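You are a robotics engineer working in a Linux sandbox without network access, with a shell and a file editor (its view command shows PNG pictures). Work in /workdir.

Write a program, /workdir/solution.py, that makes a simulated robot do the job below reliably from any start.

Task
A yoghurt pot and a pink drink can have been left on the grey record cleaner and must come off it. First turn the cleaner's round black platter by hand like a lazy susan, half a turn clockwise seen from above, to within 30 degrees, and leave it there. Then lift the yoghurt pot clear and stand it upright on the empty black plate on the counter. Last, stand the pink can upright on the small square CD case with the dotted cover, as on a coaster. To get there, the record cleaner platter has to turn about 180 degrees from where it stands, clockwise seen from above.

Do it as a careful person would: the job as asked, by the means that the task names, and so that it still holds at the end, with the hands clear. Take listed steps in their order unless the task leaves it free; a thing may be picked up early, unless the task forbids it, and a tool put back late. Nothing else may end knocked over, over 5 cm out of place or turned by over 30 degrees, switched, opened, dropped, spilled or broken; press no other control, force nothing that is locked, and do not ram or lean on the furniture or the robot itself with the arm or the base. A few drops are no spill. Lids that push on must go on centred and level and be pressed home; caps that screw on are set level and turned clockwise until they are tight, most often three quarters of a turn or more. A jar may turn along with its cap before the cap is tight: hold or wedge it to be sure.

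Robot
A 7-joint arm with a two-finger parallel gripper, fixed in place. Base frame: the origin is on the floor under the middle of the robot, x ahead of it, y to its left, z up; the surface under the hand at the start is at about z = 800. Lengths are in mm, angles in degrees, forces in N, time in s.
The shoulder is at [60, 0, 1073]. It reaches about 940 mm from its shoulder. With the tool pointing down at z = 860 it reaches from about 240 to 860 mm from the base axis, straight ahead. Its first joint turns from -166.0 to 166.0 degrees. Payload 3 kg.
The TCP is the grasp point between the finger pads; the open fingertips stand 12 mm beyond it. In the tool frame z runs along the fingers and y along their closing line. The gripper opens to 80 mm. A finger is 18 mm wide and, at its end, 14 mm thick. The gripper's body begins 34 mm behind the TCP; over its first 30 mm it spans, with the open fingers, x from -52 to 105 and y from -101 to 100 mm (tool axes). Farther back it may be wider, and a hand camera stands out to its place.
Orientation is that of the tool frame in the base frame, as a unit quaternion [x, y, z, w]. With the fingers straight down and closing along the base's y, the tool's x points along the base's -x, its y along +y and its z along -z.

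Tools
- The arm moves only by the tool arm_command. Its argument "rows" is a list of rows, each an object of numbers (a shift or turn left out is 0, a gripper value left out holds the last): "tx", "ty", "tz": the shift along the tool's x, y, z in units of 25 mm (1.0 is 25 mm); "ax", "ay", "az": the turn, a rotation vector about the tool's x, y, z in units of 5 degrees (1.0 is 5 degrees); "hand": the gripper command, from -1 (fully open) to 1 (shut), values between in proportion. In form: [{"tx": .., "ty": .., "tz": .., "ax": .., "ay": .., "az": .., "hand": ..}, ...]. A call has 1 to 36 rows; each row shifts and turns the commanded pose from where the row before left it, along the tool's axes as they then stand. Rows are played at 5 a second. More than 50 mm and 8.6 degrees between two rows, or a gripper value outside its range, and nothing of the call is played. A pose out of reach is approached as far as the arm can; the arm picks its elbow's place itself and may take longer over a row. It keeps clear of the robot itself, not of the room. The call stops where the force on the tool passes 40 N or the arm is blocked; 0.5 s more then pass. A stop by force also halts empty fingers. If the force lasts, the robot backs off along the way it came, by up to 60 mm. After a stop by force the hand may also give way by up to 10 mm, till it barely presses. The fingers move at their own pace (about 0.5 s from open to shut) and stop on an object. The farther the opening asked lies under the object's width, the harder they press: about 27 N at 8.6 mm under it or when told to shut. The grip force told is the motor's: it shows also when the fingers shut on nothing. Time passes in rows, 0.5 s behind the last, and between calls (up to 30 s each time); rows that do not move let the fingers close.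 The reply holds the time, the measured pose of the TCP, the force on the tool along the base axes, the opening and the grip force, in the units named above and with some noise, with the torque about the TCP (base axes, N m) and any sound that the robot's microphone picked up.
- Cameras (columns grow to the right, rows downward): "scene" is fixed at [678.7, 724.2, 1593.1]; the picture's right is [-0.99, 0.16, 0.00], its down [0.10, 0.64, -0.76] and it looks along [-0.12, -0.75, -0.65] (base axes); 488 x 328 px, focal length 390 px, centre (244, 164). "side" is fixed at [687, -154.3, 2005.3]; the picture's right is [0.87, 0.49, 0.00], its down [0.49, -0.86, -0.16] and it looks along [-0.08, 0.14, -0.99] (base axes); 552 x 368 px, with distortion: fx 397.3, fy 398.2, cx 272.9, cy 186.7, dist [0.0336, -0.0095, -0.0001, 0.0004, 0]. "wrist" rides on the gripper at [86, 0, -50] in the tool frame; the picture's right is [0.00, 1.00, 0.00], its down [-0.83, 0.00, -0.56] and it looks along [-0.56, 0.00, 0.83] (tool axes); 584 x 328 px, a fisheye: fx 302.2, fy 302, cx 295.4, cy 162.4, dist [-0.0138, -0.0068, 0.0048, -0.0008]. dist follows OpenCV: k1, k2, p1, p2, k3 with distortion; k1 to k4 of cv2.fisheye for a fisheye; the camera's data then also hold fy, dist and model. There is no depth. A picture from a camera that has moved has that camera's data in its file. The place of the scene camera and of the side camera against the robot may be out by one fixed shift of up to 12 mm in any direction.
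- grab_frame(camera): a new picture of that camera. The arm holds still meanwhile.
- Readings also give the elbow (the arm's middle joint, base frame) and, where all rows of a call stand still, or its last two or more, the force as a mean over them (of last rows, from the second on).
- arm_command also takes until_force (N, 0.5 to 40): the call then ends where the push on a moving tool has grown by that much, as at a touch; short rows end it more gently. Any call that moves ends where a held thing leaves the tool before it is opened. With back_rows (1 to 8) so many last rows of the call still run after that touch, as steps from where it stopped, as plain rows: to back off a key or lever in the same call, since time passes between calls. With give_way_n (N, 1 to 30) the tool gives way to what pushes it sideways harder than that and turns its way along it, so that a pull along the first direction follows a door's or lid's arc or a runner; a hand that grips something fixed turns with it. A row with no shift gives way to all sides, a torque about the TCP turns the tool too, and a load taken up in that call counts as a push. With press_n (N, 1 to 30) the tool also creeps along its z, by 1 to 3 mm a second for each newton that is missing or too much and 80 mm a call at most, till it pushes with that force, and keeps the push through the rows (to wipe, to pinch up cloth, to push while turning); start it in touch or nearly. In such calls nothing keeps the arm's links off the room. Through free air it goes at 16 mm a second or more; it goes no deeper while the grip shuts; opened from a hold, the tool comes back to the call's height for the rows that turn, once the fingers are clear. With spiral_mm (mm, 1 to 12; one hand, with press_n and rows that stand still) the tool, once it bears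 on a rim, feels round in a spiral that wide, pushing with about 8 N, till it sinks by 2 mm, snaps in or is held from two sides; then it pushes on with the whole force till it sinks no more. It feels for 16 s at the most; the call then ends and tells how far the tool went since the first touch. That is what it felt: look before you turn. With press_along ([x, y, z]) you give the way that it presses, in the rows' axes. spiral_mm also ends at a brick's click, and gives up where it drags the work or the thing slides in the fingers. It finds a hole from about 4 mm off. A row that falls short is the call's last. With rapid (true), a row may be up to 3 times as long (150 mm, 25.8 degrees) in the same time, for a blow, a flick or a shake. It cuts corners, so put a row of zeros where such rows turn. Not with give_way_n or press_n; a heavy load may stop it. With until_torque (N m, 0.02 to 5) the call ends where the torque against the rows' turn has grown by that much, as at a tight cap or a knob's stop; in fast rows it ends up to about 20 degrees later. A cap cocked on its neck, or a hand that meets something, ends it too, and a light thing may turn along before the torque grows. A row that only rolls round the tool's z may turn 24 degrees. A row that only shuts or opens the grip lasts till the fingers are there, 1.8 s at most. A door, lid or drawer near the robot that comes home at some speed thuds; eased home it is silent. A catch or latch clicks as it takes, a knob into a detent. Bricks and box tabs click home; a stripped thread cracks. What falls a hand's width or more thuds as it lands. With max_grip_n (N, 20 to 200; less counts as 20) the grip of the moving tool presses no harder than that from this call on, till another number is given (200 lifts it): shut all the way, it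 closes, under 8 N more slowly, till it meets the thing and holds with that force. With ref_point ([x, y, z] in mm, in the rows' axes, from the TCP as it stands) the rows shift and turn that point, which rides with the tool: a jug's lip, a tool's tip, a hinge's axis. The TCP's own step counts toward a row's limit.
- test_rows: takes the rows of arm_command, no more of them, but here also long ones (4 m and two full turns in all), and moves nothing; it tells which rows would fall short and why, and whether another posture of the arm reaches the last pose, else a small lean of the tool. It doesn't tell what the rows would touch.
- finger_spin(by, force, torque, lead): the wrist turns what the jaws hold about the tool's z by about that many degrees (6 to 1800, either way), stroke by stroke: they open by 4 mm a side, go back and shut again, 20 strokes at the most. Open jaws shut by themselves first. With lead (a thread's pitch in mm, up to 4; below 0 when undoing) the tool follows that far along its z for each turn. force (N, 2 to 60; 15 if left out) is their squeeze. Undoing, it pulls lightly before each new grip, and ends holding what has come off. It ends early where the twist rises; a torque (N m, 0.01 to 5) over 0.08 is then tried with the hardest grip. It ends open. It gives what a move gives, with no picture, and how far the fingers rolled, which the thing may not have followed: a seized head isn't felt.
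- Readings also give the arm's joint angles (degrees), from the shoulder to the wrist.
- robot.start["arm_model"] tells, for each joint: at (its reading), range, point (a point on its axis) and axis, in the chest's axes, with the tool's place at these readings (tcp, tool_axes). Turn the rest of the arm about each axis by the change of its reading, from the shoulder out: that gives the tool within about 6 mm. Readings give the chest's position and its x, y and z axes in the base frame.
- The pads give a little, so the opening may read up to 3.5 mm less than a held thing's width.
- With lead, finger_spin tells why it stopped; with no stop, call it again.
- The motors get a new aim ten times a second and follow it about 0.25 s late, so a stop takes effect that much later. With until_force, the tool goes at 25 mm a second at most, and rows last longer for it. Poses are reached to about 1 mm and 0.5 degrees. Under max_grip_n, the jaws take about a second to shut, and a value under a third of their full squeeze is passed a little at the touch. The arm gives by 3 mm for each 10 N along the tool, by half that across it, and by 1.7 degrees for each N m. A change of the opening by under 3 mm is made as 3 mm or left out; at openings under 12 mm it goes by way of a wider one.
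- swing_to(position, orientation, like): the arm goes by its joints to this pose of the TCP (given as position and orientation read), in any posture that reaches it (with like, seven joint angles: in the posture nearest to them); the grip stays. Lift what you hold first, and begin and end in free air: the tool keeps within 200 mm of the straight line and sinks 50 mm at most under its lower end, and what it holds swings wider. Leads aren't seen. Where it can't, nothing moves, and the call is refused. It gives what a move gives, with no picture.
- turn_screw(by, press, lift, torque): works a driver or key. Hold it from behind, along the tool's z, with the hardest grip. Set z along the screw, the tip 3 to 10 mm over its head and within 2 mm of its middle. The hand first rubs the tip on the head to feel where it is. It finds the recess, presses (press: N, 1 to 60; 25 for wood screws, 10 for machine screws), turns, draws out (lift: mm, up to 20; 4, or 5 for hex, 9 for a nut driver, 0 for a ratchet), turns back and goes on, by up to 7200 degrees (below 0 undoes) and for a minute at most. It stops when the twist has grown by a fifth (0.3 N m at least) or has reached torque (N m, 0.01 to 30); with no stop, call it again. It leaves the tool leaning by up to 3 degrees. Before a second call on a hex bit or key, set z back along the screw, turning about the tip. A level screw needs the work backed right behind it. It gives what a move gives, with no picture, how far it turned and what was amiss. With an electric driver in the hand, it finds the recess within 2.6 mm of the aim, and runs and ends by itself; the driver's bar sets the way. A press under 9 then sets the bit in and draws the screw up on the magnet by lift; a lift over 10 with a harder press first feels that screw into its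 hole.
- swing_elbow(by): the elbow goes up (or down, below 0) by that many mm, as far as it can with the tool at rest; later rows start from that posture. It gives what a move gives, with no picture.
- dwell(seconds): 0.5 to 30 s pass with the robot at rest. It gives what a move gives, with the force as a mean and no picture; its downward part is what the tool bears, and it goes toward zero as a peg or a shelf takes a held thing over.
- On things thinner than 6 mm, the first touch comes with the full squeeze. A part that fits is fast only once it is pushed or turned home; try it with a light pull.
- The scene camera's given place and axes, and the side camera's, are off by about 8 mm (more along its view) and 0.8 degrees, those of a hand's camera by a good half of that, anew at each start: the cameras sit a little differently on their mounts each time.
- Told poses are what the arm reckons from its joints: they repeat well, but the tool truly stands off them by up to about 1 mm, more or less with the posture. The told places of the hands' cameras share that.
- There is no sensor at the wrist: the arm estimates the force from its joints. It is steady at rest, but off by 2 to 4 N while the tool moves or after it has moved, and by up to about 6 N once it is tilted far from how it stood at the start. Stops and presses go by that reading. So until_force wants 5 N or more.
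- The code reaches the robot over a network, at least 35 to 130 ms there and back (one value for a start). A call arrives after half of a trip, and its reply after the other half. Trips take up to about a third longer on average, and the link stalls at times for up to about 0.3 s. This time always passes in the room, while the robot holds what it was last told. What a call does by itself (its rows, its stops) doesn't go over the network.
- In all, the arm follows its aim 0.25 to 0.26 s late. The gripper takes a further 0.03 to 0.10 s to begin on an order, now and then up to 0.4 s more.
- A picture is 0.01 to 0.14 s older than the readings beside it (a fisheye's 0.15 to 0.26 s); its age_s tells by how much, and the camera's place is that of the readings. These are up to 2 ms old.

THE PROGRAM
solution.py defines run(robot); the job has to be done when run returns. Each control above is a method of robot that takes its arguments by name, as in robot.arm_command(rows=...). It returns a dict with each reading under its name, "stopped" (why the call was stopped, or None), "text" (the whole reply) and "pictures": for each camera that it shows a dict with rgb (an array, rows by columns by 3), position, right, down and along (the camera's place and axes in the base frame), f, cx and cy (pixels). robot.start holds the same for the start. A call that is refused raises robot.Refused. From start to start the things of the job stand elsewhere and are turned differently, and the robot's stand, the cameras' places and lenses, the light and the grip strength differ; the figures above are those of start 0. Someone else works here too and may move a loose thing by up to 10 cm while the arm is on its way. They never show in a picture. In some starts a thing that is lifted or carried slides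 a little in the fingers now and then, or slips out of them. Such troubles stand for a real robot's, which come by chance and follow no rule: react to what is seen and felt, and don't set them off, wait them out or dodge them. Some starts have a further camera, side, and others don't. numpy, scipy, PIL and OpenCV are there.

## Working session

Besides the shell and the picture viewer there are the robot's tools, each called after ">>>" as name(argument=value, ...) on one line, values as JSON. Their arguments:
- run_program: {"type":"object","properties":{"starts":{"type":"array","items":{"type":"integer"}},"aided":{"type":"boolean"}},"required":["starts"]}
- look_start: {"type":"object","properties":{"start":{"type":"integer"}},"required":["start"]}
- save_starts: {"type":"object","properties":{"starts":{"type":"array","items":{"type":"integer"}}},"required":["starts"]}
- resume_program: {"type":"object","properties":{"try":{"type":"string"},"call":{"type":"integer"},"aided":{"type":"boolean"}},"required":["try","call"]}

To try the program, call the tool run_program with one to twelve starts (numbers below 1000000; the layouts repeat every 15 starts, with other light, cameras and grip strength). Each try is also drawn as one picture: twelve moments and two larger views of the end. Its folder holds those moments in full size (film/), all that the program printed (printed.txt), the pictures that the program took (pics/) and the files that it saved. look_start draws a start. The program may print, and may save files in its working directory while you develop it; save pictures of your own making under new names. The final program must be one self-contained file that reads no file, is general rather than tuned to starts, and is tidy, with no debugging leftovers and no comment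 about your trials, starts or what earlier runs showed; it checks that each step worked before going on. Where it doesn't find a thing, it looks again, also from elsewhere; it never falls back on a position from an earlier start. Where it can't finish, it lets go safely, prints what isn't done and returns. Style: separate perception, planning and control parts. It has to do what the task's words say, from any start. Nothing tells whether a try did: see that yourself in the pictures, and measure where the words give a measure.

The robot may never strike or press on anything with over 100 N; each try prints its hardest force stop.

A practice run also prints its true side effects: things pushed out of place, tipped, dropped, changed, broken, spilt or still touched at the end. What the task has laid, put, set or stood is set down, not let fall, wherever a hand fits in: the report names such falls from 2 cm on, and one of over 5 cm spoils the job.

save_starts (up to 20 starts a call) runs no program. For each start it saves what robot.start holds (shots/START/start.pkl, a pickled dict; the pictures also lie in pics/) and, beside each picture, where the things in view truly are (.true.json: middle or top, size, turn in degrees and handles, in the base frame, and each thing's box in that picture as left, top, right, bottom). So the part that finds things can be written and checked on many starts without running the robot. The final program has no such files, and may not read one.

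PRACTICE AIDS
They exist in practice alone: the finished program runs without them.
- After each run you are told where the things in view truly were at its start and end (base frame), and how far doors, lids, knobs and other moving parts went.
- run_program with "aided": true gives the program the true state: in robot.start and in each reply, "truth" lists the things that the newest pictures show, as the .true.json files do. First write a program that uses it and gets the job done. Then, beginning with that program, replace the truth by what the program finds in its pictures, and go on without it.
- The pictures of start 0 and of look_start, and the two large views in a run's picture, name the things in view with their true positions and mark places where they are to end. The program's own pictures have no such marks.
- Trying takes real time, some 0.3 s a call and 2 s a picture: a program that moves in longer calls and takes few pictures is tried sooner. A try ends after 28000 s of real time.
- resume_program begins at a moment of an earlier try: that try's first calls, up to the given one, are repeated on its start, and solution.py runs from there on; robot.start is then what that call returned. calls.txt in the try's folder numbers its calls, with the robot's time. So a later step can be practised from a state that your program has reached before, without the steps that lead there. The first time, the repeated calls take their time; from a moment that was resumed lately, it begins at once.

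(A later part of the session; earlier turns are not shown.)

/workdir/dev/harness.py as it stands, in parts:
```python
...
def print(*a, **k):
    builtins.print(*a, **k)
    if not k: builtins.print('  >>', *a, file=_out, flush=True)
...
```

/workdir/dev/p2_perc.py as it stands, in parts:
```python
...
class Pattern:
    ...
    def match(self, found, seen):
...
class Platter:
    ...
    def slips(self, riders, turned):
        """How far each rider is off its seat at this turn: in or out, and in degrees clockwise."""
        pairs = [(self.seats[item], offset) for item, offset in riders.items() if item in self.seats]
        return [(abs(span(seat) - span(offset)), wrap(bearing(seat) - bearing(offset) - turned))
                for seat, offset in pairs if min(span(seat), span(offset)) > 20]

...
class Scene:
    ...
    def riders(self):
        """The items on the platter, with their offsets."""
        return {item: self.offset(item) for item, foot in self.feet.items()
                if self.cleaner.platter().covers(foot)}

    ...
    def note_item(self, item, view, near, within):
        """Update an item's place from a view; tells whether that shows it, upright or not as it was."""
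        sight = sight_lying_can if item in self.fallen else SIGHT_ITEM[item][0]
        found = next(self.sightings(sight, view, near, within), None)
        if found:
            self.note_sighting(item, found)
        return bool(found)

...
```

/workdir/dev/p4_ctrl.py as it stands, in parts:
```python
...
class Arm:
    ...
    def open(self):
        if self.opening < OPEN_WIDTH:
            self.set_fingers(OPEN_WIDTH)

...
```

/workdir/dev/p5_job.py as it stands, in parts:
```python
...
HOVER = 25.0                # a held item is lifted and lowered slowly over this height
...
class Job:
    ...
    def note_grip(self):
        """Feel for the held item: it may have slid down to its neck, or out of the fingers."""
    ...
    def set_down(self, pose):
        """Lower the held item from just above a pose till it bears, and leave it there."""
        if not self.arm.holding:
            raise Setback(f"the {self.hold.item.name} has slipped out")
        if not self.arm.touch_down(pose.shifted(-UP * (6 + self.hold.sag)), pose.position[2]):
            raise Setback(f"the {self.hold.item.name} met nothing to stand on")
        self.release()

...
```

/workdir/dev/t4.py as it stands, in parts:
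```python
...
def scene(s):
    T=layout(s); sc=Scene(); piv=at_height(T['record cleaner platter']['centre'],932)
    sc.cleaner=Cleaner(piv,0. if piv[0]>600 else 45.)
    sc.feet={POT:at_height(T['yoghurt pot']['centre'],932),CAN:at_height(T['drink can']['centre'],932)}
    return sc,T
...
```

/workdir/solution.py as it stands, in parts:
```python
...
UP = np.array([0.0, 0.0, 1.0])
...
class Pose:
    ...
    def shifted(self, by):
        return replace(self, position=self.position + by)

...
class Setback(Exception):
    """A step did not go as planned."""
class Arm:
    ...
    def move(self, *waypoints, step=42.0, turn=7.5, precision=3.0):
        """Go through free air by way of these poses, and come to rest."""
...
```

```bash
cd /workdir && cat dev/p4_ctrl.py dev/p5_job.py
```

```text
# ----------------------------------------------------------------------------------------------
# Control
# ----------------------------------------------------------------------------------------------

class Setback(Exception):
    """A step did not go as planned."""


class Arm:
    """Moves the hand along poses and keeps the newest readings."""
    ROWS_PER_CALL = 36

    def __init__(self, robot):
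        self.robot = robot
        self.reading = robot.start
        shoulder = np.add(robot.start["chest position"], robot.start["arm_model"]["point"][1])
        self.reach = Reach(shoulder)
        self.opening = OPEN_WIDTH       # what the fingers were last asked for

    @property
    def pose(self):
        return Pose.from_reading(self.reading["position"], self.reading["orientation"])

    @property
    def roll(self):
        return self.reach.polar(self.pose)[3]

    @property
    def width(self):
        return self.reading["grip_width"]

    @property
    def holding(self):
        """Whether something keeps the fingers apart."""
        return self.width > max(self.opening + 0.8, 40.0) and self.reading["grip_force"] > 3

    def call(self, control, **arguments):
        try:
            self.reading = control(**arguments)
        except self.robot.Refused as refusal:
            raise Setback(f"the robot refused ({refusal})") from refusal
        return self.reading["stopped"]

    def rows(self, poses):
        rows, last = [], self.pose
        for pose in poses:
            shift = (pose.position - last.position) @ last.axes / 25.0
            turn = Rotation.from_matrix(last.axes.T @ pose.axes).as_rotvec(degrees=True) / 5.0
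            values = [*shift.tolist(), *turn.tolist(), 1.0 - 2.0 * self.opening / OPEN_WIDTH]
            rows.append(dict(zip(("tx", "ty", "tz", "ax", "ay", "az", "hand"), values)))
            last = pose
        return rows

    def play(self, poses, **options):
        """Run through the poses, one a row; returns why the arm stopped early, or None."""
        rows = self.rows(poses)
        for first in range(0, len(rows), self.ROWS_PER_CALL):
            last = min(first + self.ROWS_PER_CALL, len(rows))
            stopped = self.call(self.robot.arm_command, rows=rows[first:last], **options)
            if stopped:
                return stopped
            if np.linalg.norm(self.pose.position - poses[last - 1].position) > 15:
                return "it fell short"
        return None

    def path(self, start, end, step, turn):
        """Poses from start to end, at most step and turn apart."""
        probes = self.reach.between(start, end, np.linspace(0, 1, 9))
        rate = max(max(np.linalg.norm(b.position - a.position) / step,
                       np.degrees(Rotation.from_matrix(a.axes.T @ b.axes).magnitude()) / turn)
                   for a, b in zip(probes, probes[1:]))
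        if rate < 0.005:
            return probes[-1:]
        return self.reach.between(start, end, eased(int(np.ceil(rate * 8)) + 3))

    def move(self, *waypoints, step=42.0, turn=7.5, precision=3.0):
        """Go through free air by way of these poses, and come to rest."""
        for _ in range(2):
            poses = []
            for first, last in zip((self.pose,) + waypoints, waypoints):
                poses += self.path(first, last, step, turn)
            end = poses[-1]
            stopped = self.play(poses + [end])
            if stopped:
                raise Setback(f"the arm was stopped ({stopped})")
            if np.linalg.norm(self.pose.position - end.position) < precision:
                return
            waypoints = (end,)

    def feel(self, end, step=2.0, force=6.0):
        """Creep straight toward a pose; tells whether the hand touched something on the way."""
        start = self.pose.position
        count = max(1, int(np.ceil(np.linalg.norm(end.position - start) / step)))
        way = [replace(end, position=start + (end.position - start) * share)
               for share in np.arange(1, count + 1) / count]
        stopped = self.play(way, until_force=force)
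        if stopped and "as much as was asked" not in stopped:
            raise Setback(f"the arm was stopped ({stopped})")
        return bool(stopped)

    def touch_down(self, end, expected_z):
        """Sink toward a pose till something bears; a touch well above expected_z is tried twice."""
        touched_at = np.inf
        while self.feel(end):
            z = self.pose.position[2]
            if z < expected_z + 2.0 or z > touched_at - 1.0:
                return True
            touched_at = z
        return False

    def set_fingers(self, opening, most=20.0):
        self.opening = opening
        self.call(self.robot.arm_command, rows=self.rows([self.pose] * 4), max_grip_n=most)

    def open(self):
        if self.opening < OPEN_WIDTH:
            self.set_fingers(OPEN_WIDTH)

    def shut(self):
        if self.opening > 0:
            self.set_fingers(0.0)

    def grasp(self, item):
        """Close on an item no harder than needed; tells whether the fingers have it."""
        enough, most = item.squeeze
        for opening in item.openings:
            self.set_fingers(opening, most)
            if self.reading["grip_force"] >= enough:
                break
        return self.holding and abs(self.width - item.hold_width) < 4.5

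    def right_elbow(self):
        """Bring the elbow back over the arm where it has swung far out to one side."""
        left = toward(self.reach.bearing(self.pose.position) + 90.0)
        if abs((self.reading["elbow"] - self.reach.shoulder) @ left) > 130:
            with suppress(Setback):
                self.call(self.robot.swing_elbow, by=200.0)


class Eyes:
    """Takes pictures, and allows for the hand camera's error on its mount."""

    def __init__(self, robot, arm):
        self.robot, self.arm = robot, arm
        self.mount_error = np.zeros(6)
        self.fixed_cameras = [name for name in robot.start["pictures"] if name != "wrist"]

    def hand_view(self, picture, hold=None):
        pose = self.arm.pose
        hidden = [pose.to_base(finger) for finger in finger_points(self.arm.width)]
        if hold:
            hidden.append(item_points(hold.item, hold.foot(pose)))
        return View(picture, hidden).remount(self.mount_error)

    def at_start(self):
        pictures = self.robot.start["pictures"]
        return [self.hand_view(pictures["wrist"])] + [View(pictures[c]) for c in self.fixed_cameras]

    def picture(self, camera):
        return self.robot.grab_frame(camera=camera)["pictures"][camera]

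    def look(self, hold=None):
        return self.hand_view(self.picture("wrist"), hold)

    def from_afar(self):
        """New views of the fixed cameras, one by one; they place things only roughly."""
        return (View(self.picture(camera)) for camera in self.fixed_cameras)

    def calibrate(self, views):
        """Find the mount's error from these views and correct them; tells whether that worked."""
        error, agreeing = mount_error(views)
        if agreeing < 60:
            return False
        self.mount_error = error
        for view in views:
            view.remount(error)
        return True


# ----------------------------------------------------------------------------------------------
# The job
# ----------------------------------------------------------------------------------------------

HALF_TURN, TURN_AIM, TURN_PLAY = 180.0, 10.0, 22.0
NEARBY = 140.0              # how far from its last place a thing is looked for first
UNMOVED = 8.0               # a thing that is seen within this of its last place hasn't been moved
HOVER = 25.0                # a held item is lifted and lowered slowly over this height
SIDES = ((-90, 14), (-180, 34), (60, 14), (0, 0))       # roll and tip of the hand for a look
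RIM_SIDES = (100, 120, 150, 180, 210, 240, 270)         # whence the platter's side is looked at


class Job:
    """The steps of the job; each raises Setback where it doesn't work out."""

    def __init__(self, robot):
        self.arm = Arm(robot)
        self.reach = self.arm.reach
        self.eyes = Eyes(robot, self.arm)
        self.scene = Scene()
        self.hold = None
        self.taken_from = None
        self.platter = Platter(None, {})
        self.placed = {POT: False, CAN: False}

    @property
    def turn_left(self):
        return HALF_TURN - self.platter.turned

    @property
    def items_left(self):
        return [item for item, placed in self.placed.items() if not placed]

    def left_to_do(self):
        steps = [f"stand the {item.name} on the {item.goal}" for item in self.items_left]
        if abs(self.turn_left) > TURN_PLAY:
            steps.insert(0, "turn the platter half a turn clockwise")
        return steps

    # Getting about

    def go(self, end):
        """Bring the hand to a pose, or as near over it as is clear."""
        self.note_grip()
        self.arm.right_elbow()
        way = plan_travel(self.reach, self.arm.pose, end, self.scene.obstacles(), self.hold)
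        if way is None:
            raise Setback("there is no clear way for the hand")
        self.arm.move(*way, precision=8.0 if self.hold else 3.0)

    def views_from(self, poses):
        """Views from these poses, one by one; those that the hand can't get to are left out."""
        for pose in poses:
            with reported():
                self.go(pose)
                yield self.eyes.look(self.hold)

    def views_of(self, target):
        """Views of a place from several sides, the handiest first."""
        sides = sorted(SIDES, key=lambda side: abs(side[0] - self.arm.roll))
        return self.views_from(viewpoint(self.reach, target, *side, 360.0) for side in sides)

    def sweep(self, near):
        """Views of the whole counter from high up."""
        ahead = self.reach.bearing(near)
        return self.views_from(self.reach.pose(ahead + offset, 480.0, 1240.0, lean_out=-10)
                               for offset in (0, 40, -40, -75))

    def views_all_over(self, near):
        return itertools.chain(self.eyes.from_afar(), self.sweep(near))

    # Finding things

    def survey(self):
        """Calibrate the hand's camera, and find all the things and how the platter stands."""
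        scene, views, here = self.scene, self.eyes.at_start(), self.arm.pose.position
        if not (scene.note_cleaner(views, self.reach.shoulder, 1000.0)
                or any(scene.note_cleaner([v], here, 700.0) for v in self.views_all_over(here))):
            raise Setback("the record cleaner was not found")
        views = self.calibrate(views[:1])
        pivot = scene.cleaner.pivot
        if not (scene.note_cleaner(views[1:], pivot, NEARBY)
                or any(scene.note_cleaner([v], pivot, NEARBY) for v in self.views_of(pivot))):
            raise Setback("the record cleaner was not found from close by")
        for item, offset in ((POT, (-300, -100)), (CAN, (0, -500))):
            near = scene.cleaner.point(*offset, COUNTER_Z)
            if not scene.note_goal(item, views[1:], near, 330.0):
                self.find_goal(item, near)
        glimpses = [sight_mark(view, scene.cleaner.pivot) for view in views[1:]]
        mark = self.find_mark([max(glimpses, key=lambda glimpse: glimpse.belief).yaw])
        self.platter = Platter(mark, self.find_riders())

    def calibrate(self, views):
        """Look over the cleaner and the counter till the views tell the camera's mount."""
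        point = self.scene.cleaner.point
        rounds = [[(point(-280, -80, COUNTER_Z), 0, 12, 520),
                   (point(-60, 0, DECK_Z), -60, 8, 400),
                   (point(-120, 60, DECK_Z), -120, 18, 400),
                   (point(-100, -430, COUNTER_Z), -180, 34, 470),
                   (point(0, 0, PLATTER_Z), -180, 34, 360)],
                  [(point(-120, -160, DECK_Z), -180, 40, 330),
                   (point(-120, -160, DECK_Z), -90, 10, 330),
                   (point(-120, 0, DECK_Z), 0, 0, 380),
                   (point(0, 0, PLATTER_Z), -170, 30, 340)]]
        for stations in rounds:
            views = views + list(self.views_from(viewpoint(self.reach, *s) for s in stations))
            if self.eyes.calibrate(views):
                return views
        raise Setback("the hand's camera could not be calibrated")

    def find_goal(self, item, near):
        """Look for an item's goal all over the counter."""
        if not any(self.scene.note_goal(item, [v], near, 600.0) for v in self.views_all_over(near)):
            raise Setback(f"the {item.goal} was not found")

    def find_item(self, item, near):
        """Look for an item about a place, then farther afield; returns the view that shows it.

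        Other things can look like it, so it has to be at that place or be seen twice.
        """
        likely = [near]
        for views, within in ((self.views_of(near), 1.5 * NEARBY), (self.sweep(near), 450.0)):
            for view in views:
                earlier = list(likely)
                for sight in SIGHT_ITEM[item]:
                    for found in self.scene.sightings(sight, view, near, within):
                        if any(np.linalg.norm(found.position - place) < 15 for place in earlier):
                            self.scene.note_sighting(item, found)
                            return view
                        likely.append(found.position)
        raise Setback(f"the {item.name} was not found")

    def find_riders(self):
        """Look at the cleaner till the items yet to be moved are seen; returns those that ride."""
        scene, missing = self.scene, self.items_left
        for view in self.views_of(scene.cleaner.pivot) if missing else ():
            scene.note_cleaner([view], scene.cleaner.pivot, NEARBY, unless_within=15.0)
            missing = [item for item in missing
                       if not scene.note_item(item, view, scene.cleaner.pivot, NEARBY)]
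            if not missing:
                break
        for item in missing:
            self.find_item(item, scene.cleaner.pivot)
        return scene.riders()

    def find_mark(self, likely):
        """Look round the platter for its mark; returns that one's bearing, or None.

        A glint can look like the mark, so it has to be at a likely bearing or be seen twice.
        """
        cleaner = self.scene.cleaner
        sides = sorted(RIM_SIDES, key=lambda side: abs(wrap(cleaner.yaw + side - likely[0])))
        for view in self.views_from(rim_viewpoint(self.reach, cleaner, side) for side in sides):
            found = best_sighting(sight_mark, [view], cleaner.pivot)
            if found and any(abs(wrap(found.yaw - angle)) < 6 for angle in likely):
                return found.yaw
            if found:
                likely = likely + [found.yaw]
        return None

    # Turning the platter

    def turn_platter(self):
        """Stroke the platter round till it is seen half a turn from how it stood."""
        for _ in range(12):
            riders = self.find_riders()
            if abs(self.turn_left) <= TURN_AIM or self.platter.is_upset(riders):
                self.measure_turn(riders)
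                if abs(self.turn_left) <= TURN_AIM:
                    break
            stroke = (plan_stroke(self.reach, self.scene, self.turn_left, margin=14.0)
                      or plan_stroke(self.reach, self.scene, self.turn_left, margin=6.0))
            if stroke is None:
                break
            with reported():
                self.platter.turned += self.drag(stroke)
        self.arm.open()
        if abs(self.turn_left) > TURN_PLAY:
            raise Setback(f"the platter has turned by {self.platter.turned:.0f} degrees")

    def measure_turn(self, riders):
        """Look how far the platter has turned."""
        platter, mark = self.platter, None
        if platter.first_mark is not None:
            turns = platter.turn_by_riders(riders), platter.turned
            mark = self.find_mark([platter.first_mark - turn for turn in turns])
        platter.correct(mark, riders)

    def drag(self, stroke):
        """Press the fingertips on the platter and draw it along; returns the hand's turn."""
        first, pivot = stroke.poses[0], self.scene.cleaner.pivot
        self.arm.shut()
        self.go(first.shifted(UP * 200))
        view = self.eyes.look()
        for item in self.items_left:
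            foot = self.scene.feet[item]
            self.scene.note_item(item, view, foot, NEARBY)
            if span(self.scene.feet[item] - foot) > 1.5 * UNMOVED:
                raise Setback(f"the {item.name} has been moved")
        self.arm.move(first.shifted(UP * HEADROOM), first.shifted(UP * 12))
        touched = self.arm.touch_down(first.shifted(-UP * 8), first.position[2])
        level = UP * (self.arm.pose.position[2] - first.position[2])
        if not touched or level[2] > 7:
            raise Setback("the fingers did not meet the platter")
        self.arm.play([pose.shifted(level) for pose in [first] + stroke.poses], press_n=8.0)
        driven = bearing(first.position - pivot) - bearing(self.arm.pose.position - pivot)
        with reported():
            self.arm.move(self.arm.pose.shifted(UP * 25), step=10.0, precision=12.0)
        return wrap(driven, stroke.turn / 2)

    # Moving an item

    def transfer(self, item):
        """Stand an item on its goal, and take it up again till it is seen well on it."""
        for _ in range(10):
            with reported():
                if not self.hold:
                    if self.platter.is_upset({item: self.scene.offset(item)}):
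                        self.turn_platter()
                    self.pick(item)
                self.put()
            self.note_grip()
            if not self.hold and self.is_placed(item):
                return
        raise Setback(f"the {item.name} could not be stood on the {item.goal}")

    def note_grip(self):
        """Feel for the held item: it may have slid down to its neck, or out of the fingers."""
        if self.hold and not self.arm.holding:
            foot = self.hold.foot(self.arm.pose)
            self.scene.feet[self.hold.item] = at_height(foot, self.scene.level_at(foot))
            self.hold = None
            self.arm.open()
        elif self.hold and self.arm.width < self.hold.item.hold_width - 3.5:
            self.hold = replace(self.hold, sag=28.0)

    def is_placed(self, item):
        """Look whether an item stands well on its goal."""
        scene, self.placed[item] = self.scene, False
        view = self.find_item(item, scene.feet[item])
        view.blank_out(item_points(item, scene.feet[item]))
        scene.note_goal(item, [view], scene.goals[item], NEARBY)
        self.placed[item] = item not in scene.fallen and scene.miss(item) <= item.play
        return self.placed[item]

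    def pick(self, item):
        scene, grasp = self.scene, plan_grasp(self.reach, self.scene, item)
        if grasp is None:
            raise Setback(f"the {item.name} can't be reached")
        planned = pose = grasp_pose(self.reach, scene, *grasp)
        back = -pose.axes[:, 2] * APPROACH
        self.go(pose.shifted(back + UP * 70))
        for _ in range(1 if item in scene.fallen else 2):
            seen = scene.note_item(item, self.eyes.look(), scene.feet[item], NEARBY)
            pose = grasp_pose(self.reach, scene, *grasp)
            if not seen or np.linalg.norm(pose.position - planned.position) > UNMOVED:
                raise Setback(f"the {item.name} is not where it was")
            self.arm.move(pose.shifted(back))
        if self.arm.feel(pose, step=5.0, force=8.0):
            raise Setback(f"the fingers met something on the way to the {item.name}")
        if not self.arm.grasp(item):
            self.arm.open()
            raise Setback(f"the fingers did not get the {item.name}")
        self.hold, self.taken_from = grasp[0], scene.take(item)
        self.platter.seats.pop(item, None)
        self.arm.move(self.arm.pose.shifted(UP * HOVER), step=10.0, precision=8.0)

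    def station(self, foot):
        """The hand's pose for standing the held item at foot."""
        _, pose = plan_set_down(self.reach, self.hold, foot, self.scene.obstacles(), self.arm.roll)
        if pose is None:
            raise Setback(f"there is no room for the hand to set the {self.hold.item.name} down")
        return pose

    def put(self):
        """Carry the held item to its goal and leave it on it."""
        scene, item = self.scene, self.hold.item
        pose = self.station(scene.goals[item])
        # A hand that leans camera up sees its goal past the item only from some way back.
        back = toward(pose.heading) * (100.0 if self.hold.tip > 20 else 0.0)
        self.go(pose.shifted(UP * 130 - back))
        self.note_grip()
        if not self.hold:
            raise Setback(f"the {item.name} has slipped out")
        if self.hold.tip not in FALLEN_TIPS:    # there the item hides its goal altogether
            self.check_goal(item)
        pose = self.station(scene.goals[item])
        self.arm.move(pose.shifted(UP * 55), pose.shifted(UP * HOVER), step=35.0)
        self.set_down(pose)

    def check_goal(self, item):
        """See that the held item's goal is still in its place."""
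        goal = self.scene.goals[item]
        if not self.scene.note_goal(item, [self.eyes.look(self.hold)], goal, NEARBY):
            self.find_goal(item, goal)
            raise Setback(f"the {item.goal} was not in sight")
        if span(self.scene.goals[item] - goal) > 3 * UNMOVED:
            raise Setback(f"the {item.goal} has been moved")

    def set_down(self, pose):
        """Lower the held item from just above a pose till it bears, and leave it there."""
        if not self.arm.holding:
            raise Setback(f"the {self.hold.item.name} has slipped out")
        if not self.arm.touch_down(pose.shifted(-UP * (6 + self.hold.sag)), pose.position[2]):
            raise Setback(f"the {self.hold.item.name} met nothing to stand on")
        self.release()

    def release(self):
        self.arm.open()
        self.note_grip()
        pose = self.arm.pose
        self.arm.move(pose.shifted(-pose.axes[:, 2] * APPROACH), step=15.0)

    def withdraw(self):
        """End with empty hands, clear of everything; a held item goes back to where it was."""
        self.note_grip()
        if self.hold:
            with reported():
                pose = self.station(self.taken_from)
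                self.go(pose.shifted(UP * HOVER))
                self.set_down(pose)
        with reported():
            self.note_grip()
            if self.hold:
                pose = self.arm.pose
                self.arm.feel(pose.shifted(UP * (COUNTER_Z - 5.0 - self.hold.foot(pose)[2])))
                self.release()
            self.arm.open()
            self.go(self.arm.pose.with_height(max(self.arm.pose.position[2], 1150.0)))


@contextmanager
def reported():
    """Tell of a setback and carry on."""
    try:
        yield
    except Setback as setback:
        print(f"Setback: {setback}.")


def run(robot):
    job = Job(robot)
    with reported():
        job.survey()
        job.turn_platter()
        job.transfer(POT)
        job.transfer(CAN)
        job.turn_platter()
        if not job.is_placed(POT):
            job.transfer(POT)
    job.withdraw()
    if job.left_to_do():
        print(f"Not done: {'; '.join(job.left_to_do())}.")
    else:
        print(f"Done; the platter has turned by {job.platter.turned:.0f} degrees.")
```

```bash
cd /workdir && cat dev/harness.py && cat dev/t35.py && ls runs | tail -30 && cat build.sh
```

```text
# ---- development harness ----
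import pickle, traceback
_run, _best = run, best_sighting
_LOG, _T = [], {}
_NAMES = {'sight_pot': 'yoghurt pot', 'sight_can': 'drink can', 'sight_lying_can': 'drink can', 'sight_plate': 'side plate', 'sight_case': 'compact disc case', 'sight_cleaner': 'record cleaner platter'}
_out = open('trace.txt', 'w')
def _p(*a): print(*a, file=_out, flush=True)
def _truth(rep):
    for t in rep.get('truth') or []:
        old = _T.get(t['name'])
        if old and t['name'] in _NAMES.values() and (np.abs(np.subtract(old['centre'], t['centre'])).max() > 2 or abs(old.get('tilt', 0) - t.get('tilt', 0)) > 2):
            _p('      TRUE', t['name'], old['centre'], '->', t['centre'], 'tilt', t.get('tilt'))
        if old and 'platter' in t['name'] and abs(old['now'] - t['now']) > .5: _p('      TRUE platter', t['now'])
        _T[t['name']] = t
def best_sighting(sight, views, *where):
    ss = [sight(v, *where) for v in views]; t = _T.get(_NAMES.get(sight.__name__))
    _p('   ', sight.__name__, ' | '.join(f"{s.belief:.2f} {np.round(s.position).tolist()} {s.yaw or 0:.0f}" + (f" err {np.round((s.position - t['centre'])[:2], 1).tolist()}" if t else '') for s in ss))
    return _best(lambda s: s, ss)
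class _Spy:
    def __init__(s, r):
        s.r, s.start, s.Refused, s.last, s.n = r, r.start, r.Refused, r.start, 0; _truth(r.start); _LOG.append(dict(r.start))
    def __getattr__(s, name):
        def call(**kw):
            rep = getattr(s.r, name)(**kw); s.n += 1
            if name == 'grab_frame':
                _p(s.n, 'look', kw['camera']); _truth(rep)
                _LOG.append({**rep, **{k: s.last[k] for k in ('position', 'orientation', 'grip_width', 'time')}, 'call': s.n, 'known': dict(_T)})
            elif 'time' in rep:
                s.last = rep
                _p(s.n, name[:3], len(kw.get('rows', [])), {k: v for k, v in kw.items() if k != 'rows'} or '', 't', rep['time'], rep['position'], 'F', rep['force'], 'w', rep['grip_width'], 'gf', rep['grip_force'], 'q', np.round(rep['joint angles']).astype(int).tolist(), (rep['stopped'] or '').replace('the force on the tool changed by as much as was asked','TOUCH').split('; the commanded')[0][:150], [l for l in rep['text'].split('\n') if 'sound' in l or 'heard' in l] or '')
            return rep
        return call
_me, _pc = mount_error, Platter.correct
def _correct(self, mark, riders):
    was = self.turned; _pc(self, mark, riders); _p('    turn', round(was, 1), '->', round(self.turned, 1), 'mark', mark, 'true', _T.get('record cleaner platter', {}).get('now'))
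Platter.correct = _correct
def mount_error(v):
    r = _me(v); _p('    mount', np.round(r[0], 2), r[1]); return r
import builtins
def print(*a, **k):
    builtins.print(*a, **k)
    if not k: builtins.print('  >>', *a, file=_out, flush=True)
def run(robot):
    try: _run(_Spy(robot))
    finally: pickle.dump(_LOG, open('log.pkl', 'wb'))
import re,glob
for run in sorted(glob.glob('runs/*')):
    try: L=open(run+'/trace.txt').read().split('\n')
    except: continue
    out=[];held=None
    for l in L:
        m=re.match(r'(\d+) arm (\d+) (\{.*?\})? ?t ([\d.]+) \[(.*?)\] F \[(.*?)\] w ([\d.]+) gf ([-\d.]+)',l)
        if m:
            w,gf,t=float(m[7]),float(m[8]),float(m[4])
            if m[3] and '25.0' in m[3] and 63<w<68: 
                if held: out.pop()
                held=t; out.append(f'| gf{gf:.0f} F?')
            elif held and 'left the tool' in l: out.append(f'LOST+{t-held:.0f}s z{float(m[5].split(",")[2]):.0f}'); held=None
            elif held and w>75: out.append(f'open+{t-held:.0f}s'); held=None
            elif held and out[-1].endswith('F?'): out[-1]=out[-1][:-2]+'F'+m[6].split(',')[2].strip()
        m=re.match(r'\s+depth ([\d.]+|None) true ([\d.-]+)',l)
        if m and held: out.append('d'+m[2])
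    if out: print(run[5:],' '.join(out))
018_start210
018_start211
019_start300
019_start302
019_start305
019_start308
019_start312
019_start314
020_start314
021_start400
021_start401
021_start402
021_start403
021_start404
021_start405
022_start401
023_start401
024_start401
025_start401
026_start401
026_start402
026_start403
026_start404
026_start405
026_start406
027_start401
028_start404
028_start405
028_start408
028_start409
cd /workdir; cat dev/p0_head.py dev/p1_geom.py dev/p2_perc.py dev/p3_plan.py dev/p4_ctrl.py dev/p5_job.py > solution.py
[ "$1" = dev ] && cat dev/harness.py >> solution.py
[ -n "$2" ] && cat dev/$2.py >> solution.py
python3 -c "import runpy; runpy.run_path('solution.py')"
```

```bash
cd /workdir && cat > dev/t38.py <<'E'
import re,glob,sys
for run in sorted(glob.glob(sys.argv[1] if len(sys.argv)>1 else 'runs/*')):
    try: L=open(run+'/trace.txt').read().split('\n')
    except: continue
    out=[];last=None
    for l in L:
        m=re.match(r'(\d+) arm (\d+) (\{.*?\})? ?t ([\d.]+) \[(.*?)\] F \[(.*?)\] w ([\d.]+) gf ([-\d.]+)',l)
        if m:
            w,gf=float(m[7]),float(m[8])
            if 35<w<75:
                if last is None: out.append('|')
                if last is None or abs(w-last)>0.35: out.append(f'{w:.1f}/{gf:.0f}'+('g' if m[3] and 'grip' in m[3] else '')); last=w
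            else: last=None
    if out: print(run[5:],' '.join(out))
E
python3 dev/t38.py
```

```text
013_start10 | 60.3/12g | 65.8/20g
013_start3 | 60.9/12g | 64.9/18g
013_start5 | 60.4/15g | 65.7/17g 65.3/26g
013_start7 | 60.8/19g | 65.4/17g
014_start101 | 60.5/13g | 65.7/19g
014_start103 | 61.0/13g | 65.8/19g
014_start105 | 60.4/19g | 65.8/22g
014_start111 | 60.5/12g | 65.1/18g
014_start17 | 61.0/14g | 65.9/18g
014_start23 | 61.4/13g | 65.8/18g 60.6/1 | 65.8/18g
014_start27 | 60.5/12g | 65.3/18g 59.2/0
014_start29 | 61.1/14g | 65.6/20g 65.0/18
018_start200 | 61.1/13g | 65.5/18g 65.1/21
018_start201 | 61.2/11g | 65.2/18g
018_start202 | 61.1/15g | 65.5/21g
018_start203 | 61.6/12g | 65.8/22g
018_start204 | 61.2/14g | 65.6/20g 65.1/17
018_start205 | 60.7/10g | 65.8/20g
018_start206 | 60.8/13g | 65.8/18g
018_start207 | 60.5/10g | 65.5/20g 65.1/19
018_start208 | 60.9/15g | 65.8/18g
018_start209 | 61.6/9g 61.0/13g | 65.8/19g
018_start210 | 60.5/13g | 65.1/18g
018_start211 | 61.3/12g | 65.3/20g
019_start300 | 61.1/10g 60.2/18g | 65.8/18g
019_start302 | 61.2/8g 60.5/13g | 65.8/20g
019_start305 | 61.1/8g 60.6/12g | 65.8/18g
019_start308 | 61.4/14g | 65.7/19g 65.3/18
019_start312 | 61.2/10g | 65.5/16g 65.1/21g 59.5/0 | 65.1/16g
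019_start314 | 60.8/14g | 65.8/20g 63.4/0 | 65.8/21g 63.4/0 | 65.8/21g 65.0/18
021_start400 | 61.3/10g | 65.8/19g
021_start401 | 60.5/16g | 65.8/16g 59.8/0
021_start402 | 60.2/11g | 65.2/18g
021_start403 | 61.0/12g | 65.9/20g 65.3/18
021_start404 | 61.1/15g | 65.4/18g
021_start405 | 60.9/21g | 65.7/22g
026_start401 | 65.8/17g
026_start402 | 65.7/18g
026_start403 | 65.9/19g
026_start404 | 65.7/19g 63.2/0 | 65.7/18g 62.9/11
026_start405 | 65.7/21g
026_start406 | 65.8/20g
028_start404 | 65.7/26g 58.9/25 | 65.7/26g | 65.1/26g
028_start405 | 65.5/44g
028_start408 | 65.5/21g | 65.2/21g | 65.5/21g
028_start409 | 65.7/30g
```

```bash
cd /workdir && python3 - <<'E'
p='dev/p5_job.py'; s=open(p).read()
old="""        self.arm.move(self.arm.pose.shifted(UP * HOVER), step=10.0, precision=8.0)

    def station"""
new="""        self.arm.move(self.arm.pose.shifted(UP * HOVER), step=10.0, precision=8.0)
        self.note_grip()
        if self.hold and self.hold.sag:
            self.set_down(pose.shifted(UP * self.hold.sag))
        if not self.hold:
            raise Setback(f"the {item.name} has slid in the fingers")

    def station"""
assert old in s; s=s.replace(old,new)
old="""        scene, item = self.scene, self.hold.item
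        pose = self.station(scene.goals[item])
        # A hand"""
assert old in s
open(p,'w').write(s)
p='dev/p2_perc.py'; s=open(p).read()
old='''"""Update an item's place from a view; tells whether that shows it, upright or not as it was."""'''
new='''"""Update an item's place from a view; tells whether that shows it as it stood or lay."""'''
assert old in s; s=s.replace(old,new)
old='''        pairs = [(self.seats[item], offset) for item, offset in riders.items() if item in self.seats]'''
new='''        pairs = [(seat, riders[item]) for item, seat in self.seats.items() if item in riders]'''
assert old in s; s=s.replace(old,new)
open(p,'w').write(s)
E
bash build.sh && awk 'length>100{print FILENAME": "FNR": "length}' solution.py; cp -r dev dev_bak_029; bash build.sh dev; wc -l solution.py
```

```text
1686 solution.py
```

>>> run_program(starts=[404,401,314,27,23,312], aided=true)

```text
start 404: the program ran to its end; ended at 238 s after 116 calls; force stops 0; side effects: yoghurt cup was dragged, not carried; picture: runs/029_start404/film.png
truly, at the start (base frame, mm): record cleaner platter middle [338.0, 748.0, 924.0], turned to -0.0 degrees (shut 0.0, open 360.0); yoghurt pot middle [403.0, 768.0, 966.0], turned -68.0 degrees; side plate middle [187.0, 363.0, 810.0], turned -142.0 degrees; drink can middle [326.0, 689.0, 989.0], turned -42.0 degrees; compact disc case middle [805.0, 225.0, 805.0], turned -141.0 degrees; disc polisher crank middle [500.0, 266.0, 850.0], turned to 0.0 degrees (shut 0.0, open 360.0); record cleaner power button middle [389.0, 460.0, 913.0], slid to -0.0 (shut 0.0, open 2.0); disc polisher lid middle [586.0, 360.0, 842.0], turned to -0.0 degrees (shut 0.0, open 105.0); disc polisher middle [552.0, 325.0, 820.0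], turned -45.0 degrees; record cleaner turn button middle [361.0, 488.0, 913.0], slid to -0.0 (shut 0.0, open 2.0)
truly, at the end (base frame, mm): record cleaner platter middle [338.0, 748.0, 924.0], turned to 183.2 degrees (shut 0.0, open 360.0); yoghurt pot middle [272.0, 732.0, 966.0], turned 109.0 degrees; side plate middle [187.0, 363.0, 810.0], turned -142.0 degrees; drink can middle [353.0, 806.0, 989.0], turned 135.0 degrees; compact disc case middle [805.0, 225.0, 805.0], turned -141.0 degrees; record cleaner vacuum button middle [304.0, 544.0, 913.0], slid to -0.0 (shut 0.0, open 2.0); record cleaner fluid button middle [332.0, 516.0, 913.0], slid to -0.0 (shut 0.0, open 2.0); record cleaner turn button middle [361.0, 488.0, 913.0], slid to -0.0 (shut 0.0, open 2.0); record cleaner velvet lips middle [471.0, 563.0, 935.0], slid to -0.0 (shut 0.0, open 4.0); record cleaner power button middle [389.0, 460.0, 913.0], slid to -0.0 (shut 0.0, open 2.0); record cleaner middle [361.0, 700.0, 867.0], turned -45.0 degrees; record cleaner suction arm middle [516.0, 608.0, 948.0], turned to 0.0 degrees (shut 0.0, open 50.0); velvet record brush middle [0.0, 566.0, 816.0], turned 125.0 degrees
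truly, parts that move: record cleaner platter turns from 0 (shut) to 360 (open) degrees: -0 at the start, -0 to 183.2 on the way, 183.2 at the end; disc polisher crank turns from 0 (shut) to 360 (open) degrees: 0 at the start, 0 to 0 on the way, 0 at the end; record cleaner power button slides from 0 (shut) to 2 (open) mm: -0 at the start, -0 to -0 on the way, -0 at the end; disc polisher lid turns from 0 (shut) to 105 (open) degrees: -0 at the start, -0 to -0 on the way, -0 at the end; record cleaner turn button slides from 0 (shut) to 2 (open) mm: -0 at the start, -0 to -0 on the way, -0 at the end; record cleaner vacuum button slides from 0 (shut) to 2 (open) mm: -0 at the start, -0 to -0 on the way, -0 at the end; record cleaner fluid button slides from 0 (shut) to 2 (open) mm: -0 at the start, -0 to -0 on the way, -0 at the end; record cleaner velvet lips slides from 0 (shut) to 4 (open) mm: -0 at the start, -0 to -0 on the way, -0 at the end
Setback: the yoghurt pot is not where it was.
Setback: the yoghurt pot is not where it was.
Setback: the yoghurt pot is not where it was.
Setback: the yoghurt pot is not where it was.
Setback: the yoghurt pot is not where it was.
Setback: the yoghurt pot is not where it was.
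Setback: the yoghurt pot is not where it was.
Setback: the yoghurt pot is not where it was.
Setback: the yoghurt pot is not where it was.
Setback: the yoghurt pot is not where it was.
Setback: the yoghurt pot could not be stood on the black plate.
Not done: stand the yoghurt pot on the black plate; stand the pink can on the CD case.

start 401: the program ran to its end; ended at 176 s after 68 calls; force stops 0; side effects: none; picture: runs/029_start401/film.png
truly, at the start (base frame, mm): record cleaner platter middle [374.0, 713.0, 924.0], turned to -0.0 degrees (shut 0.0, open 360.0); yoghurt pot middle [398.0, 767.0, 966.0], turned -17.0 degrees; side plate middle [246.0, 304.0, 810.0], turned -131.0 degrees; drink can middle [345.0, 665.0, 989.0], turned -150.0 degrees; compact disc case middle [878.0, 255.0, 805.0], turned 43.0 degrees; velvet record brush middle [35.0, 530.0, 816.0], turned 125.0 degrees; record cleaner vacuum button middle [340.0, 509.0, 913.0], slid to -0.0 (shut 0.0, open 2.0); record cleaner fluid button middle [368.0, 481.0, 913.0], slid to -0.0 (shut 0.0, open 2.0)
truly, at the end (base frame, mm): record cleaner platter middle [374.0, 713.0, 924.0], turned to 183.8 degrees (shut 0.0, open 360.0); yoghurt pot middle [247.0, 303.0, 840.0], turned 152.0 degrees; side plate middle [246.0, 304.0, 810.0], turned -131.0 degrees; drink can middle [877.0, 255.0, 868.0], turned -22.0 degrees; compact disc case middle [878.0, 255.0, 805.0], turned 43.0 degrees; record cleaner turn button middle [396.0, 452.0, 913.0], slid to -0.0 (shut 0.0, open 2.0); record cleaner fluid button middle [368.0, 481.0, 913.0], slid to -0.0 (shut 0.0, open 2.0); record cleaner power button middle [424.0, 424.0, 913.0], slid to -0.0 (shut 0.0, open 2.0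); record cleaner vacuum button middle [340.0, 509.0, 913.0], slid to -0.0 (shut 0.0, open 2.0); record cleaner velvet lips middle [506.0, 527.0, 935.0], slid to -0.0 (shut 0.0, open 4.0); disc polisher crank middle [536.0, 231.0, 850.0], turned to 0.0 degrees (shut 0.0, open 360.0); record cleaner suction arm middle [551.0, 572.0, 948.0], turned to 0.0 degrees (shut 0.0, open 50.0)
truly, parts that move: record cleaner platter turns from 0 (shut) to 360 (open) degrees: -0 at the start, -0.1 to 183.8 on the way, 183.8 at the end; record cleaner vacuum button slides from 0 (shut) to 2 (open) mm: -0 at the start, -0 to -0 on the way, -0 at the end; record cleaner fluid button slides from 0 (shut) to 2 (open) mm: -0 at the start, -0 to -0 on the way, -0 at the end; record cleaner turn button slides from 0 (shut) to 2 (open) mm: -0 at the start, -0 to -0 on the way, -0 at the end; record cleaner power button slides from 0 (shut) to 2 (open) mm: -0 at the start, -0 to -0 on the way, -0 at the end; record cleaner suction arm turns from 0 (shut) to 50 (open) degrees: 0 at the start, 0 to 0 on the way, 0 at the end; record cleaner velvet lips slides from 0 (shut) to 4 (open) mm: -0 at the start, -0 to -0 on the way, -0 at the end; disc polisher lid turns from 0 (shut) to 105 (open) degrees: -0 at the start, -0 to -0 on the way, -0 at the end
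Done; the platter has turned by 184 degrees.

start 314: the program ran to its end; ended at 208 s after 105 calls; force stops 0; side effects: yoghurt cup was dragged, not carried; picture: runs/029_start314/film.png
truly, at the start (base frame, mm): record cleaner platter middle [338.0, 748.0, 924.0], turned to -0.0 degrees (shut 0.0, open 360.0); yoghurt pot middle [403.0, 768.0, 966.0], turned -68.0 degrees; side plate middle [187.0, 363.0, 810.0], turned -142.0 degrees; drink can middle [326.0, 689.0, 989.0], turned -42.0 degrees; compact disc case middle [805.0, 225.0, 805.0], turned -141.0 degrees; record cleaner power button middle [389.0, 460.0, 913.0], slid to -0.0 (shut 0.0, open 2.0); record cleaner turn button middle [361.0, 488.0, 913.0], slid to -0.0 (shut 0.0, open 2.0); record cleaner fluid button middle [332.0, 516.0, 913.0], slid to -0.0 (shut 0.0, open 2.0); record cleaner vacuum button middle [304.0, 544.0, 913.0], slid to -0.0 (shut 0.0, open 2.0); disc polisher crank middle [500.0, 266.0, 850.0], turned to 0.0 degrees (shut 0.0, open 360.0); record cleaner velvet lips middle [471.0, 563.0, 935.0], slid to -0.0 (shut 0.0, open 4.0)
truly, at the end (base frame, mm): record cleaner platter middle [338.0, 748.0, 924.0], turned to 181.4 degrees (shut 0.0, open 360.0); yoghurt pot middle [273.0, 730.0, 966.0], turned 111.0 degrees; side plate middle [187.0, 363.0, 810.0], turned -142.0 degrees; drink can middle [352.0, 806.0, 989.0], turned 137.0 degrees; compact disc case middle [805.0, 225.0, 805.0], turned -141.0 degrees; record cleaner vacuum button middle [304.0, 544.0, 913.0], slid to -0.0 (shut 0.0, open 2.0); record cleaner fluid button middle [332.0, 516.0, 913.0], slid to -0.0 (shut 0.0, open 2.0); record cleaner turn button middle [361.0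, 488.0, 913.0], slid to -0.0 (shut 0.0, open 2.0); record cleaner velvet lips middle [471.0, 563.0, 935.0], slid to -0.0 (shut 0.0, open 4.0); record cleaner power button middle [389.0, 460.0, 913.0], slid to -0.0 (shut 0.0, open 2.0); record cleaner middle [361.0, 700.0, 867.0], turned -45.0 degrees; record cleaner suction arm middle [516.0, 608.0, 948.0], turned to 0.0 degrees (shut 0.0, open 50.0); velvet record brush middle [0.0, 566.0, 816.0], turned 125.0 degrees
truly, parts that move: record cleaner platter turns from 0 (shut) to 360 (open) degrees: -0 at the start, -0 to 181.4 on the way, 181.4 at the end; record cleaner power button slides from 0 (shut) to 2 (open) mm: -0 at the start, -0 to -0 on the way, -0 at the end; record cleaner turn button slides from 0 (shut) to 2 (open) mm: -0 at the start, -0 to -0 on the way, -0 at the end; record cleaner fluid button slides from 0 (shut) to 2 (open) mm: -0 at the start, -0 to -0 on the way, -0 at the end; record cleaner vacuum button slides from 0 (shut) to 2 (open) mm: -0 at the start, -0 to -0 on the way, -0 at the end; disc polisher crank turns from 0 (shut) to 360 (open) degrees: 0 at the start, 0 to 0 on the way, 0 at the end; record cleaner velvet lips slides from 0 (shut) to 4 (open) mm: -0 at the start, -0 to -0 on the way, -0 at the end; record cleaner suction arm turns from 0 (shut) to 50 (open) degrees: 0 at the start, 0 to 0 on the way, 0 at the end
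Setback: the yoghurt pot is not where it was.
Setback: the yoghurt pot is not where it was.
Setback: the yoghurt pot is not where it was.
Setback: the yoghurt pot is not where it was.
Setback: the yoghurt pot is not where it was.
Setback: the yoghurt pot is not where it was.
Setback: the yoghurt pot is not where it was.
Setback: the yoghurt pot is not where it was.
Setback: the yoghurt pot is not where it was.
Setback: the yoghurt pot is not where it was.
Setback: the yoghurt pot could not be stood on the black plate.
Not done: stand the yoghurt pot on the black plate; stand the pink can on the CD case.

start 27: the program ran to its end; ended at 213 s after 82 calls; force stops 0; side effects: none; picture: runs/029_start27/film.png
truly, at the start (base frame, mm): record cleaner platter middle [338.0, 748.0, 924.0], turned to -0.0 degrees (shut 0.0, open 360.0); yoghurt pot middle [418.0, 807.0, 966.0], turned 119.0 degrees; side plate middle [228.0, 346.0, 810.0], turned 139.0 degrees; drink can middle [271.0, 736.0, 989.0], turned -52.0 degrees; compact disc case middle [738.0, 228.0, 805.0], turned -13.0 degrees; velvet record brush middle [0.0, 566.0, 816.0], turned 125.0 degrees
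truly, at the end (base frame, mm): record cleaner platter middle [338.0, 748.0, 924.0], turned to 180.6 degrees (shut 0.0, open 360.0); yoghurt pot middle [230.0, 345.0, 840.0], turned -72.0 degrees; side plate middle [228.0, 346.0, 810.0], turned 139.0 degrees; drink can middle [736.0, 229.0, 868.0], turned 81.0 degrees; compact disc case middle [738.0, 228.0, 805.0], turned -13.0 degrees; record cleaner turn button middle [361.0, 488.0, 913.0], slid to -0.0 (shut 0.0, open 2.0); record cleaner power button middle [389.0, 460.0, 913.0], slid to -0.0 (shut 0.0, open 2.0); record cleaner fluid button middle [332.0, 516.0, 913.0], slid to -0.0 (shut 0.0, open 2.0); record cleaner vacuum button middle [304.0, 544.0, 913.0], slid to -0.0 (shut 0.0, open 2.0); disc polisher crank middle [500.0, 266.0, 850.0], turned to 0.0 degrees (shut 0.0, open 360.0); record cleaner suction arm middle [516.0, 608.0, 948.0], turned to 0.0 degrees (shut 0.0, open 50.0)
truly, parts that move: record cleaner platter turns from 0 (shut) to 360 (open) degrees: -0 at the start, -0.5 to 181.5 on the way, 180.6 at the end; record cleaner fluid button slides from 0 (shut) to 2 (open) mm: -0 at the start, -0 to -0 on the way, -0 at the end; record cleaner vacuum button slides from 0 (shut) to 2 (open) mm: -0 at the start, -0 to -0 on the way, -0 at the end; record cleaner turn button slides from 0 (shut) to 2 (open) mm: -0 at the start, -0 to -0 on the way, -0 at the end; record cleaner power button slides from 0 (shut) to 2 (open) mm: -0 at the start, -0 to -0 on the way, -0 at the end; record cleaner suction arm turns from 0 (shut) to 50 (open) degrees: 0 at the start, 0 to 0 on the way, 0 at the end; record cleaner velvet lips slides from 0 (shut) to 4 (open) mm: -0 at the start, -0 to -0 on the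 way, -0 at the end; disc polisher crank turns from 0 (shut) to 360 (open) degrees: 0 at the start, 0 to 0 on the way, 0 at the end
Done; the platter has turned by 181 degrees.

start 23: the program ran to its end; ended at 215 s after 91 calls; force stops 0; side effects: none; picture: runs/029_start23/film.png
truly, at the start (base frame, mm): record cleaner platter middle [338.0, 748.0, 924.0], turned to -0.0 degrees (shut 0.0, open 360.0); yoghurt pot middle [383.0, 785.0, 966.0], turned -50.0 degrees; side plate middle [175.0, 402.0, 810.0], turned 125.0 degrees; drink can middle [261.0, 770.0, 989.0], turned -42.0 degrees; compact disc case middle [769.0, 266.0, 805.0], turned -94.0 degrees; record cleaner vacuum button middle [304.0, 544.0, 913.0], slid to -0.0 (shut 0.0, open 2.0); record cleaner fluid button middle [332.0, 516.0, 913.0], slid to -0.0 (shut 0.0, open 2.0); record cleaner turn button middle [361.0, 488.0, 913.0], slid to -0.0 (shut 0.0, open 2.0); record cleaner power button middle [389.0, 460.0, 913.0], slid to -0.0 (shut 0.0, open 2.0); record cleaner velvet lips middle [471.0, 563.0, 935.0], slid to -0.0 (shut 0.0, open 4.0); record cleaner suction arm middle [516.0, 608.0, 948.0], turned to 0.0 degrees (shut 0.0, open 50.0)
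truly, at the end (base frame, mm): record cleaner platter middle [338.0, 748.0, 924.0], turned to 186.5 degrees (shut 0.0, open 360.0); yoghurt pot middle [176.0, 401.0, 840.0], turned 124.0 degrees; side plate middle [175.0, 402.0, 810.0], turned 125.0 degrees; drink can middle [769.0, 267.0, 868.0], turned 84.0 degrees; compact disc case middle [769.0, 266.0, 805.0], turned -94.0 degrees; record cleaner fluid button middle [332.0, 516.0, 913.0], slid to -0.0 (shut 0.0, open 2.0); record cleaner vacuum button middle [304.0, 544.0, 913.0], slid to -0.0 (shut 0.0, open 2.0); record cleaner turn button middle [361.0, 488.0, 913.0], slid to -0.0 (shut 0.0, open 2.0); record cleaner power button middle [389.0, 460.0, 913.0], slid to -0.0 (shut 0.0, open 2.0); record cleaner velvet lips middle [471.0, 563.0, 935.0], slid to -0.0 (shut 0.0, open 4.0); velvet record brush middle [0.0, 566.0, 816.0], turned 125.0 degrees
truly, parts that move: record cleaner platter turns from 0 (shut) to 360 (open) degrees: -0 at the start, -0 to 186.5 on the way, 186.5 at the end; record cleaner vacuum button slides from 0 (shut) to 2 (open) mm: -0 at the start, -0 to -0 on the way, -0 at the end; record cleaner fluid button slides from 0 (shut) to 2 (open) mm: -0 at the start, -0 to -0 on the way, -0 at the end; record cleaner turn button slides from 0 (shut) to 2 (open) mm: -0 at the start, -0 to -0 on the way, -0 at the end; record cleaner power button slides from 0 (shut) to 2 (open) mm: -0 at the start, -0 to -0 on the way, -0 at the end; record cleaner velvet lips slides from 0 (shut) to 4 (open) mm: -0 at the start, -0 to -0 on the way, -0 at the end; record cleaner suction arm turns from 0 (shut) to 50 (open) degrees: 0 at the start, 0 to 0 on the way, 0 at the end; disc polisher lid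 turns from 0 (shut) to 105 (open) degrees: -0 at the start, -0 to -0 on the way, -0 at the end
Setback: the yoghurt pot is not where it was.
Done; the platter has turned by 187 degrees.

start 312: the program ran to its end; ended at 216 s after 84 calls; force stops 0; side effects: none; picture: runs/029_start312/film.png
truly, at the start (base frame, mm): record cleaner platter middle [338.0, 748.0, 924.0], turned to 0.0 degrees (shut 0.0, open 360.0); yoghurt pot middle [418.0, 807.0, 966.0], turned 119.0 degrees; side plate middle [228.0, 346.0, 810.0], turned 139.0 degrees; drink can middle [271.0, 736.0, 989.0], turned -52.0 degrees; compact disc case middle [738.0, 228.0, 805.0], turned -13.0 degrees; record cleaner turn button middle [361.0, 488.0, 913.0], slid to -0.0 (shut 0.0, open 2.0); record cleaner fluid button middle [332.0, 516.0, 913.0], slid to -0.0 (shut 0.0, open 2.0); record cleaner power button middle [389.0, 460.0, 913.0], slid to -0.0 (shut 0.0, open 2.0); record cleaner vacuum button middle [304.0, 544.0, 913.0], slid to -0.0 (shut 0.0, open 2.0)
truly, at the end (base frame, mm): record cleaner platter middle [338.0, 748.0, 924.0], turned to 182.6 degrees (shut 0.0, open 360.0); yoghurt pot middle [228.0, 344.0, 840.0], turned -71.0 degrees; side plate middle [228.0, 346.0, 810.0], turned 139.0 degrees; drink can middle [736.0, 228.0, 868.0], turned 82.0 degrees; compact disc case middle [738.0, 228.0, 805.0], turned -13.0 degrees; record cleaner turn button middle [361.0, 488.0, 913.0], slid to -0.0 (shut 0.0, open 2.0); record cleaner power button middle [389.0, 460.0, 913.0], slid to -0.0 (shut 0.0, open 2.0); record cleaner fluid button middle [332.0, 516.0, 913.0], slid to -0.0 (shut 0.0, open 2.0); record cleaner vacuum button middle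 [304.0, 544.0, 913.0], slid to -0.0 (shut 0.0, open 2.0); record cleaner velvet lips middle [471.0, 563.0, 935.0], slid to -0.0 (shut 0.0, open 4.0); disc polisher crank middle [500.0, 266.0, 850.0], turned to 0.0 degrees (shut 0.0, open 360.0); record cleaner suction arm middle [516.0, 608.0, 948.0], turned to 0.0 degrees (shut 0.0, open 50.0)
truly, parts that move: record cleaner platter turns from 0 (shut) to 360 (open) degrees: 0 at the start, 0 to 182.8 on the way, 182.6 at the end; record cleaner turn button slides from 0 (shut) to 2 (open) mm: -0 at the start, -0 to -0 on the way, -0 at the end; record cleaner fluid button slides from 0 (shut) to 2 (open) mm: -0 at the start, -0 to -0 on the way, -0 at the end; record cleaner power button slides from 0 (shut) to 2 (open) mm: -0 at the start, -0 to -0 on the way, -0 at the end; record cleaner vacuum button slides from 0 (shut) to 2 (open) mm: -0 at the start, -0 to -0 on the way, -0 at the end; record cleaner velvet lips slides from 0 (shut) to 4 (open) mm: -0 at the start, -0 to -0 on the way, -0 at the end; record cleaner suction arm turns from 0 (shut) to 50 (open) degrees: 0 at the start, 0 to 0 on the way, 0 at the end; disc polisher lid turns from 0 (shut) to 105 (open) degrees: -0 at the start, -0 to -0 on the way, -0 at the end
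Done; the platter has turned by 183 degrees.
```

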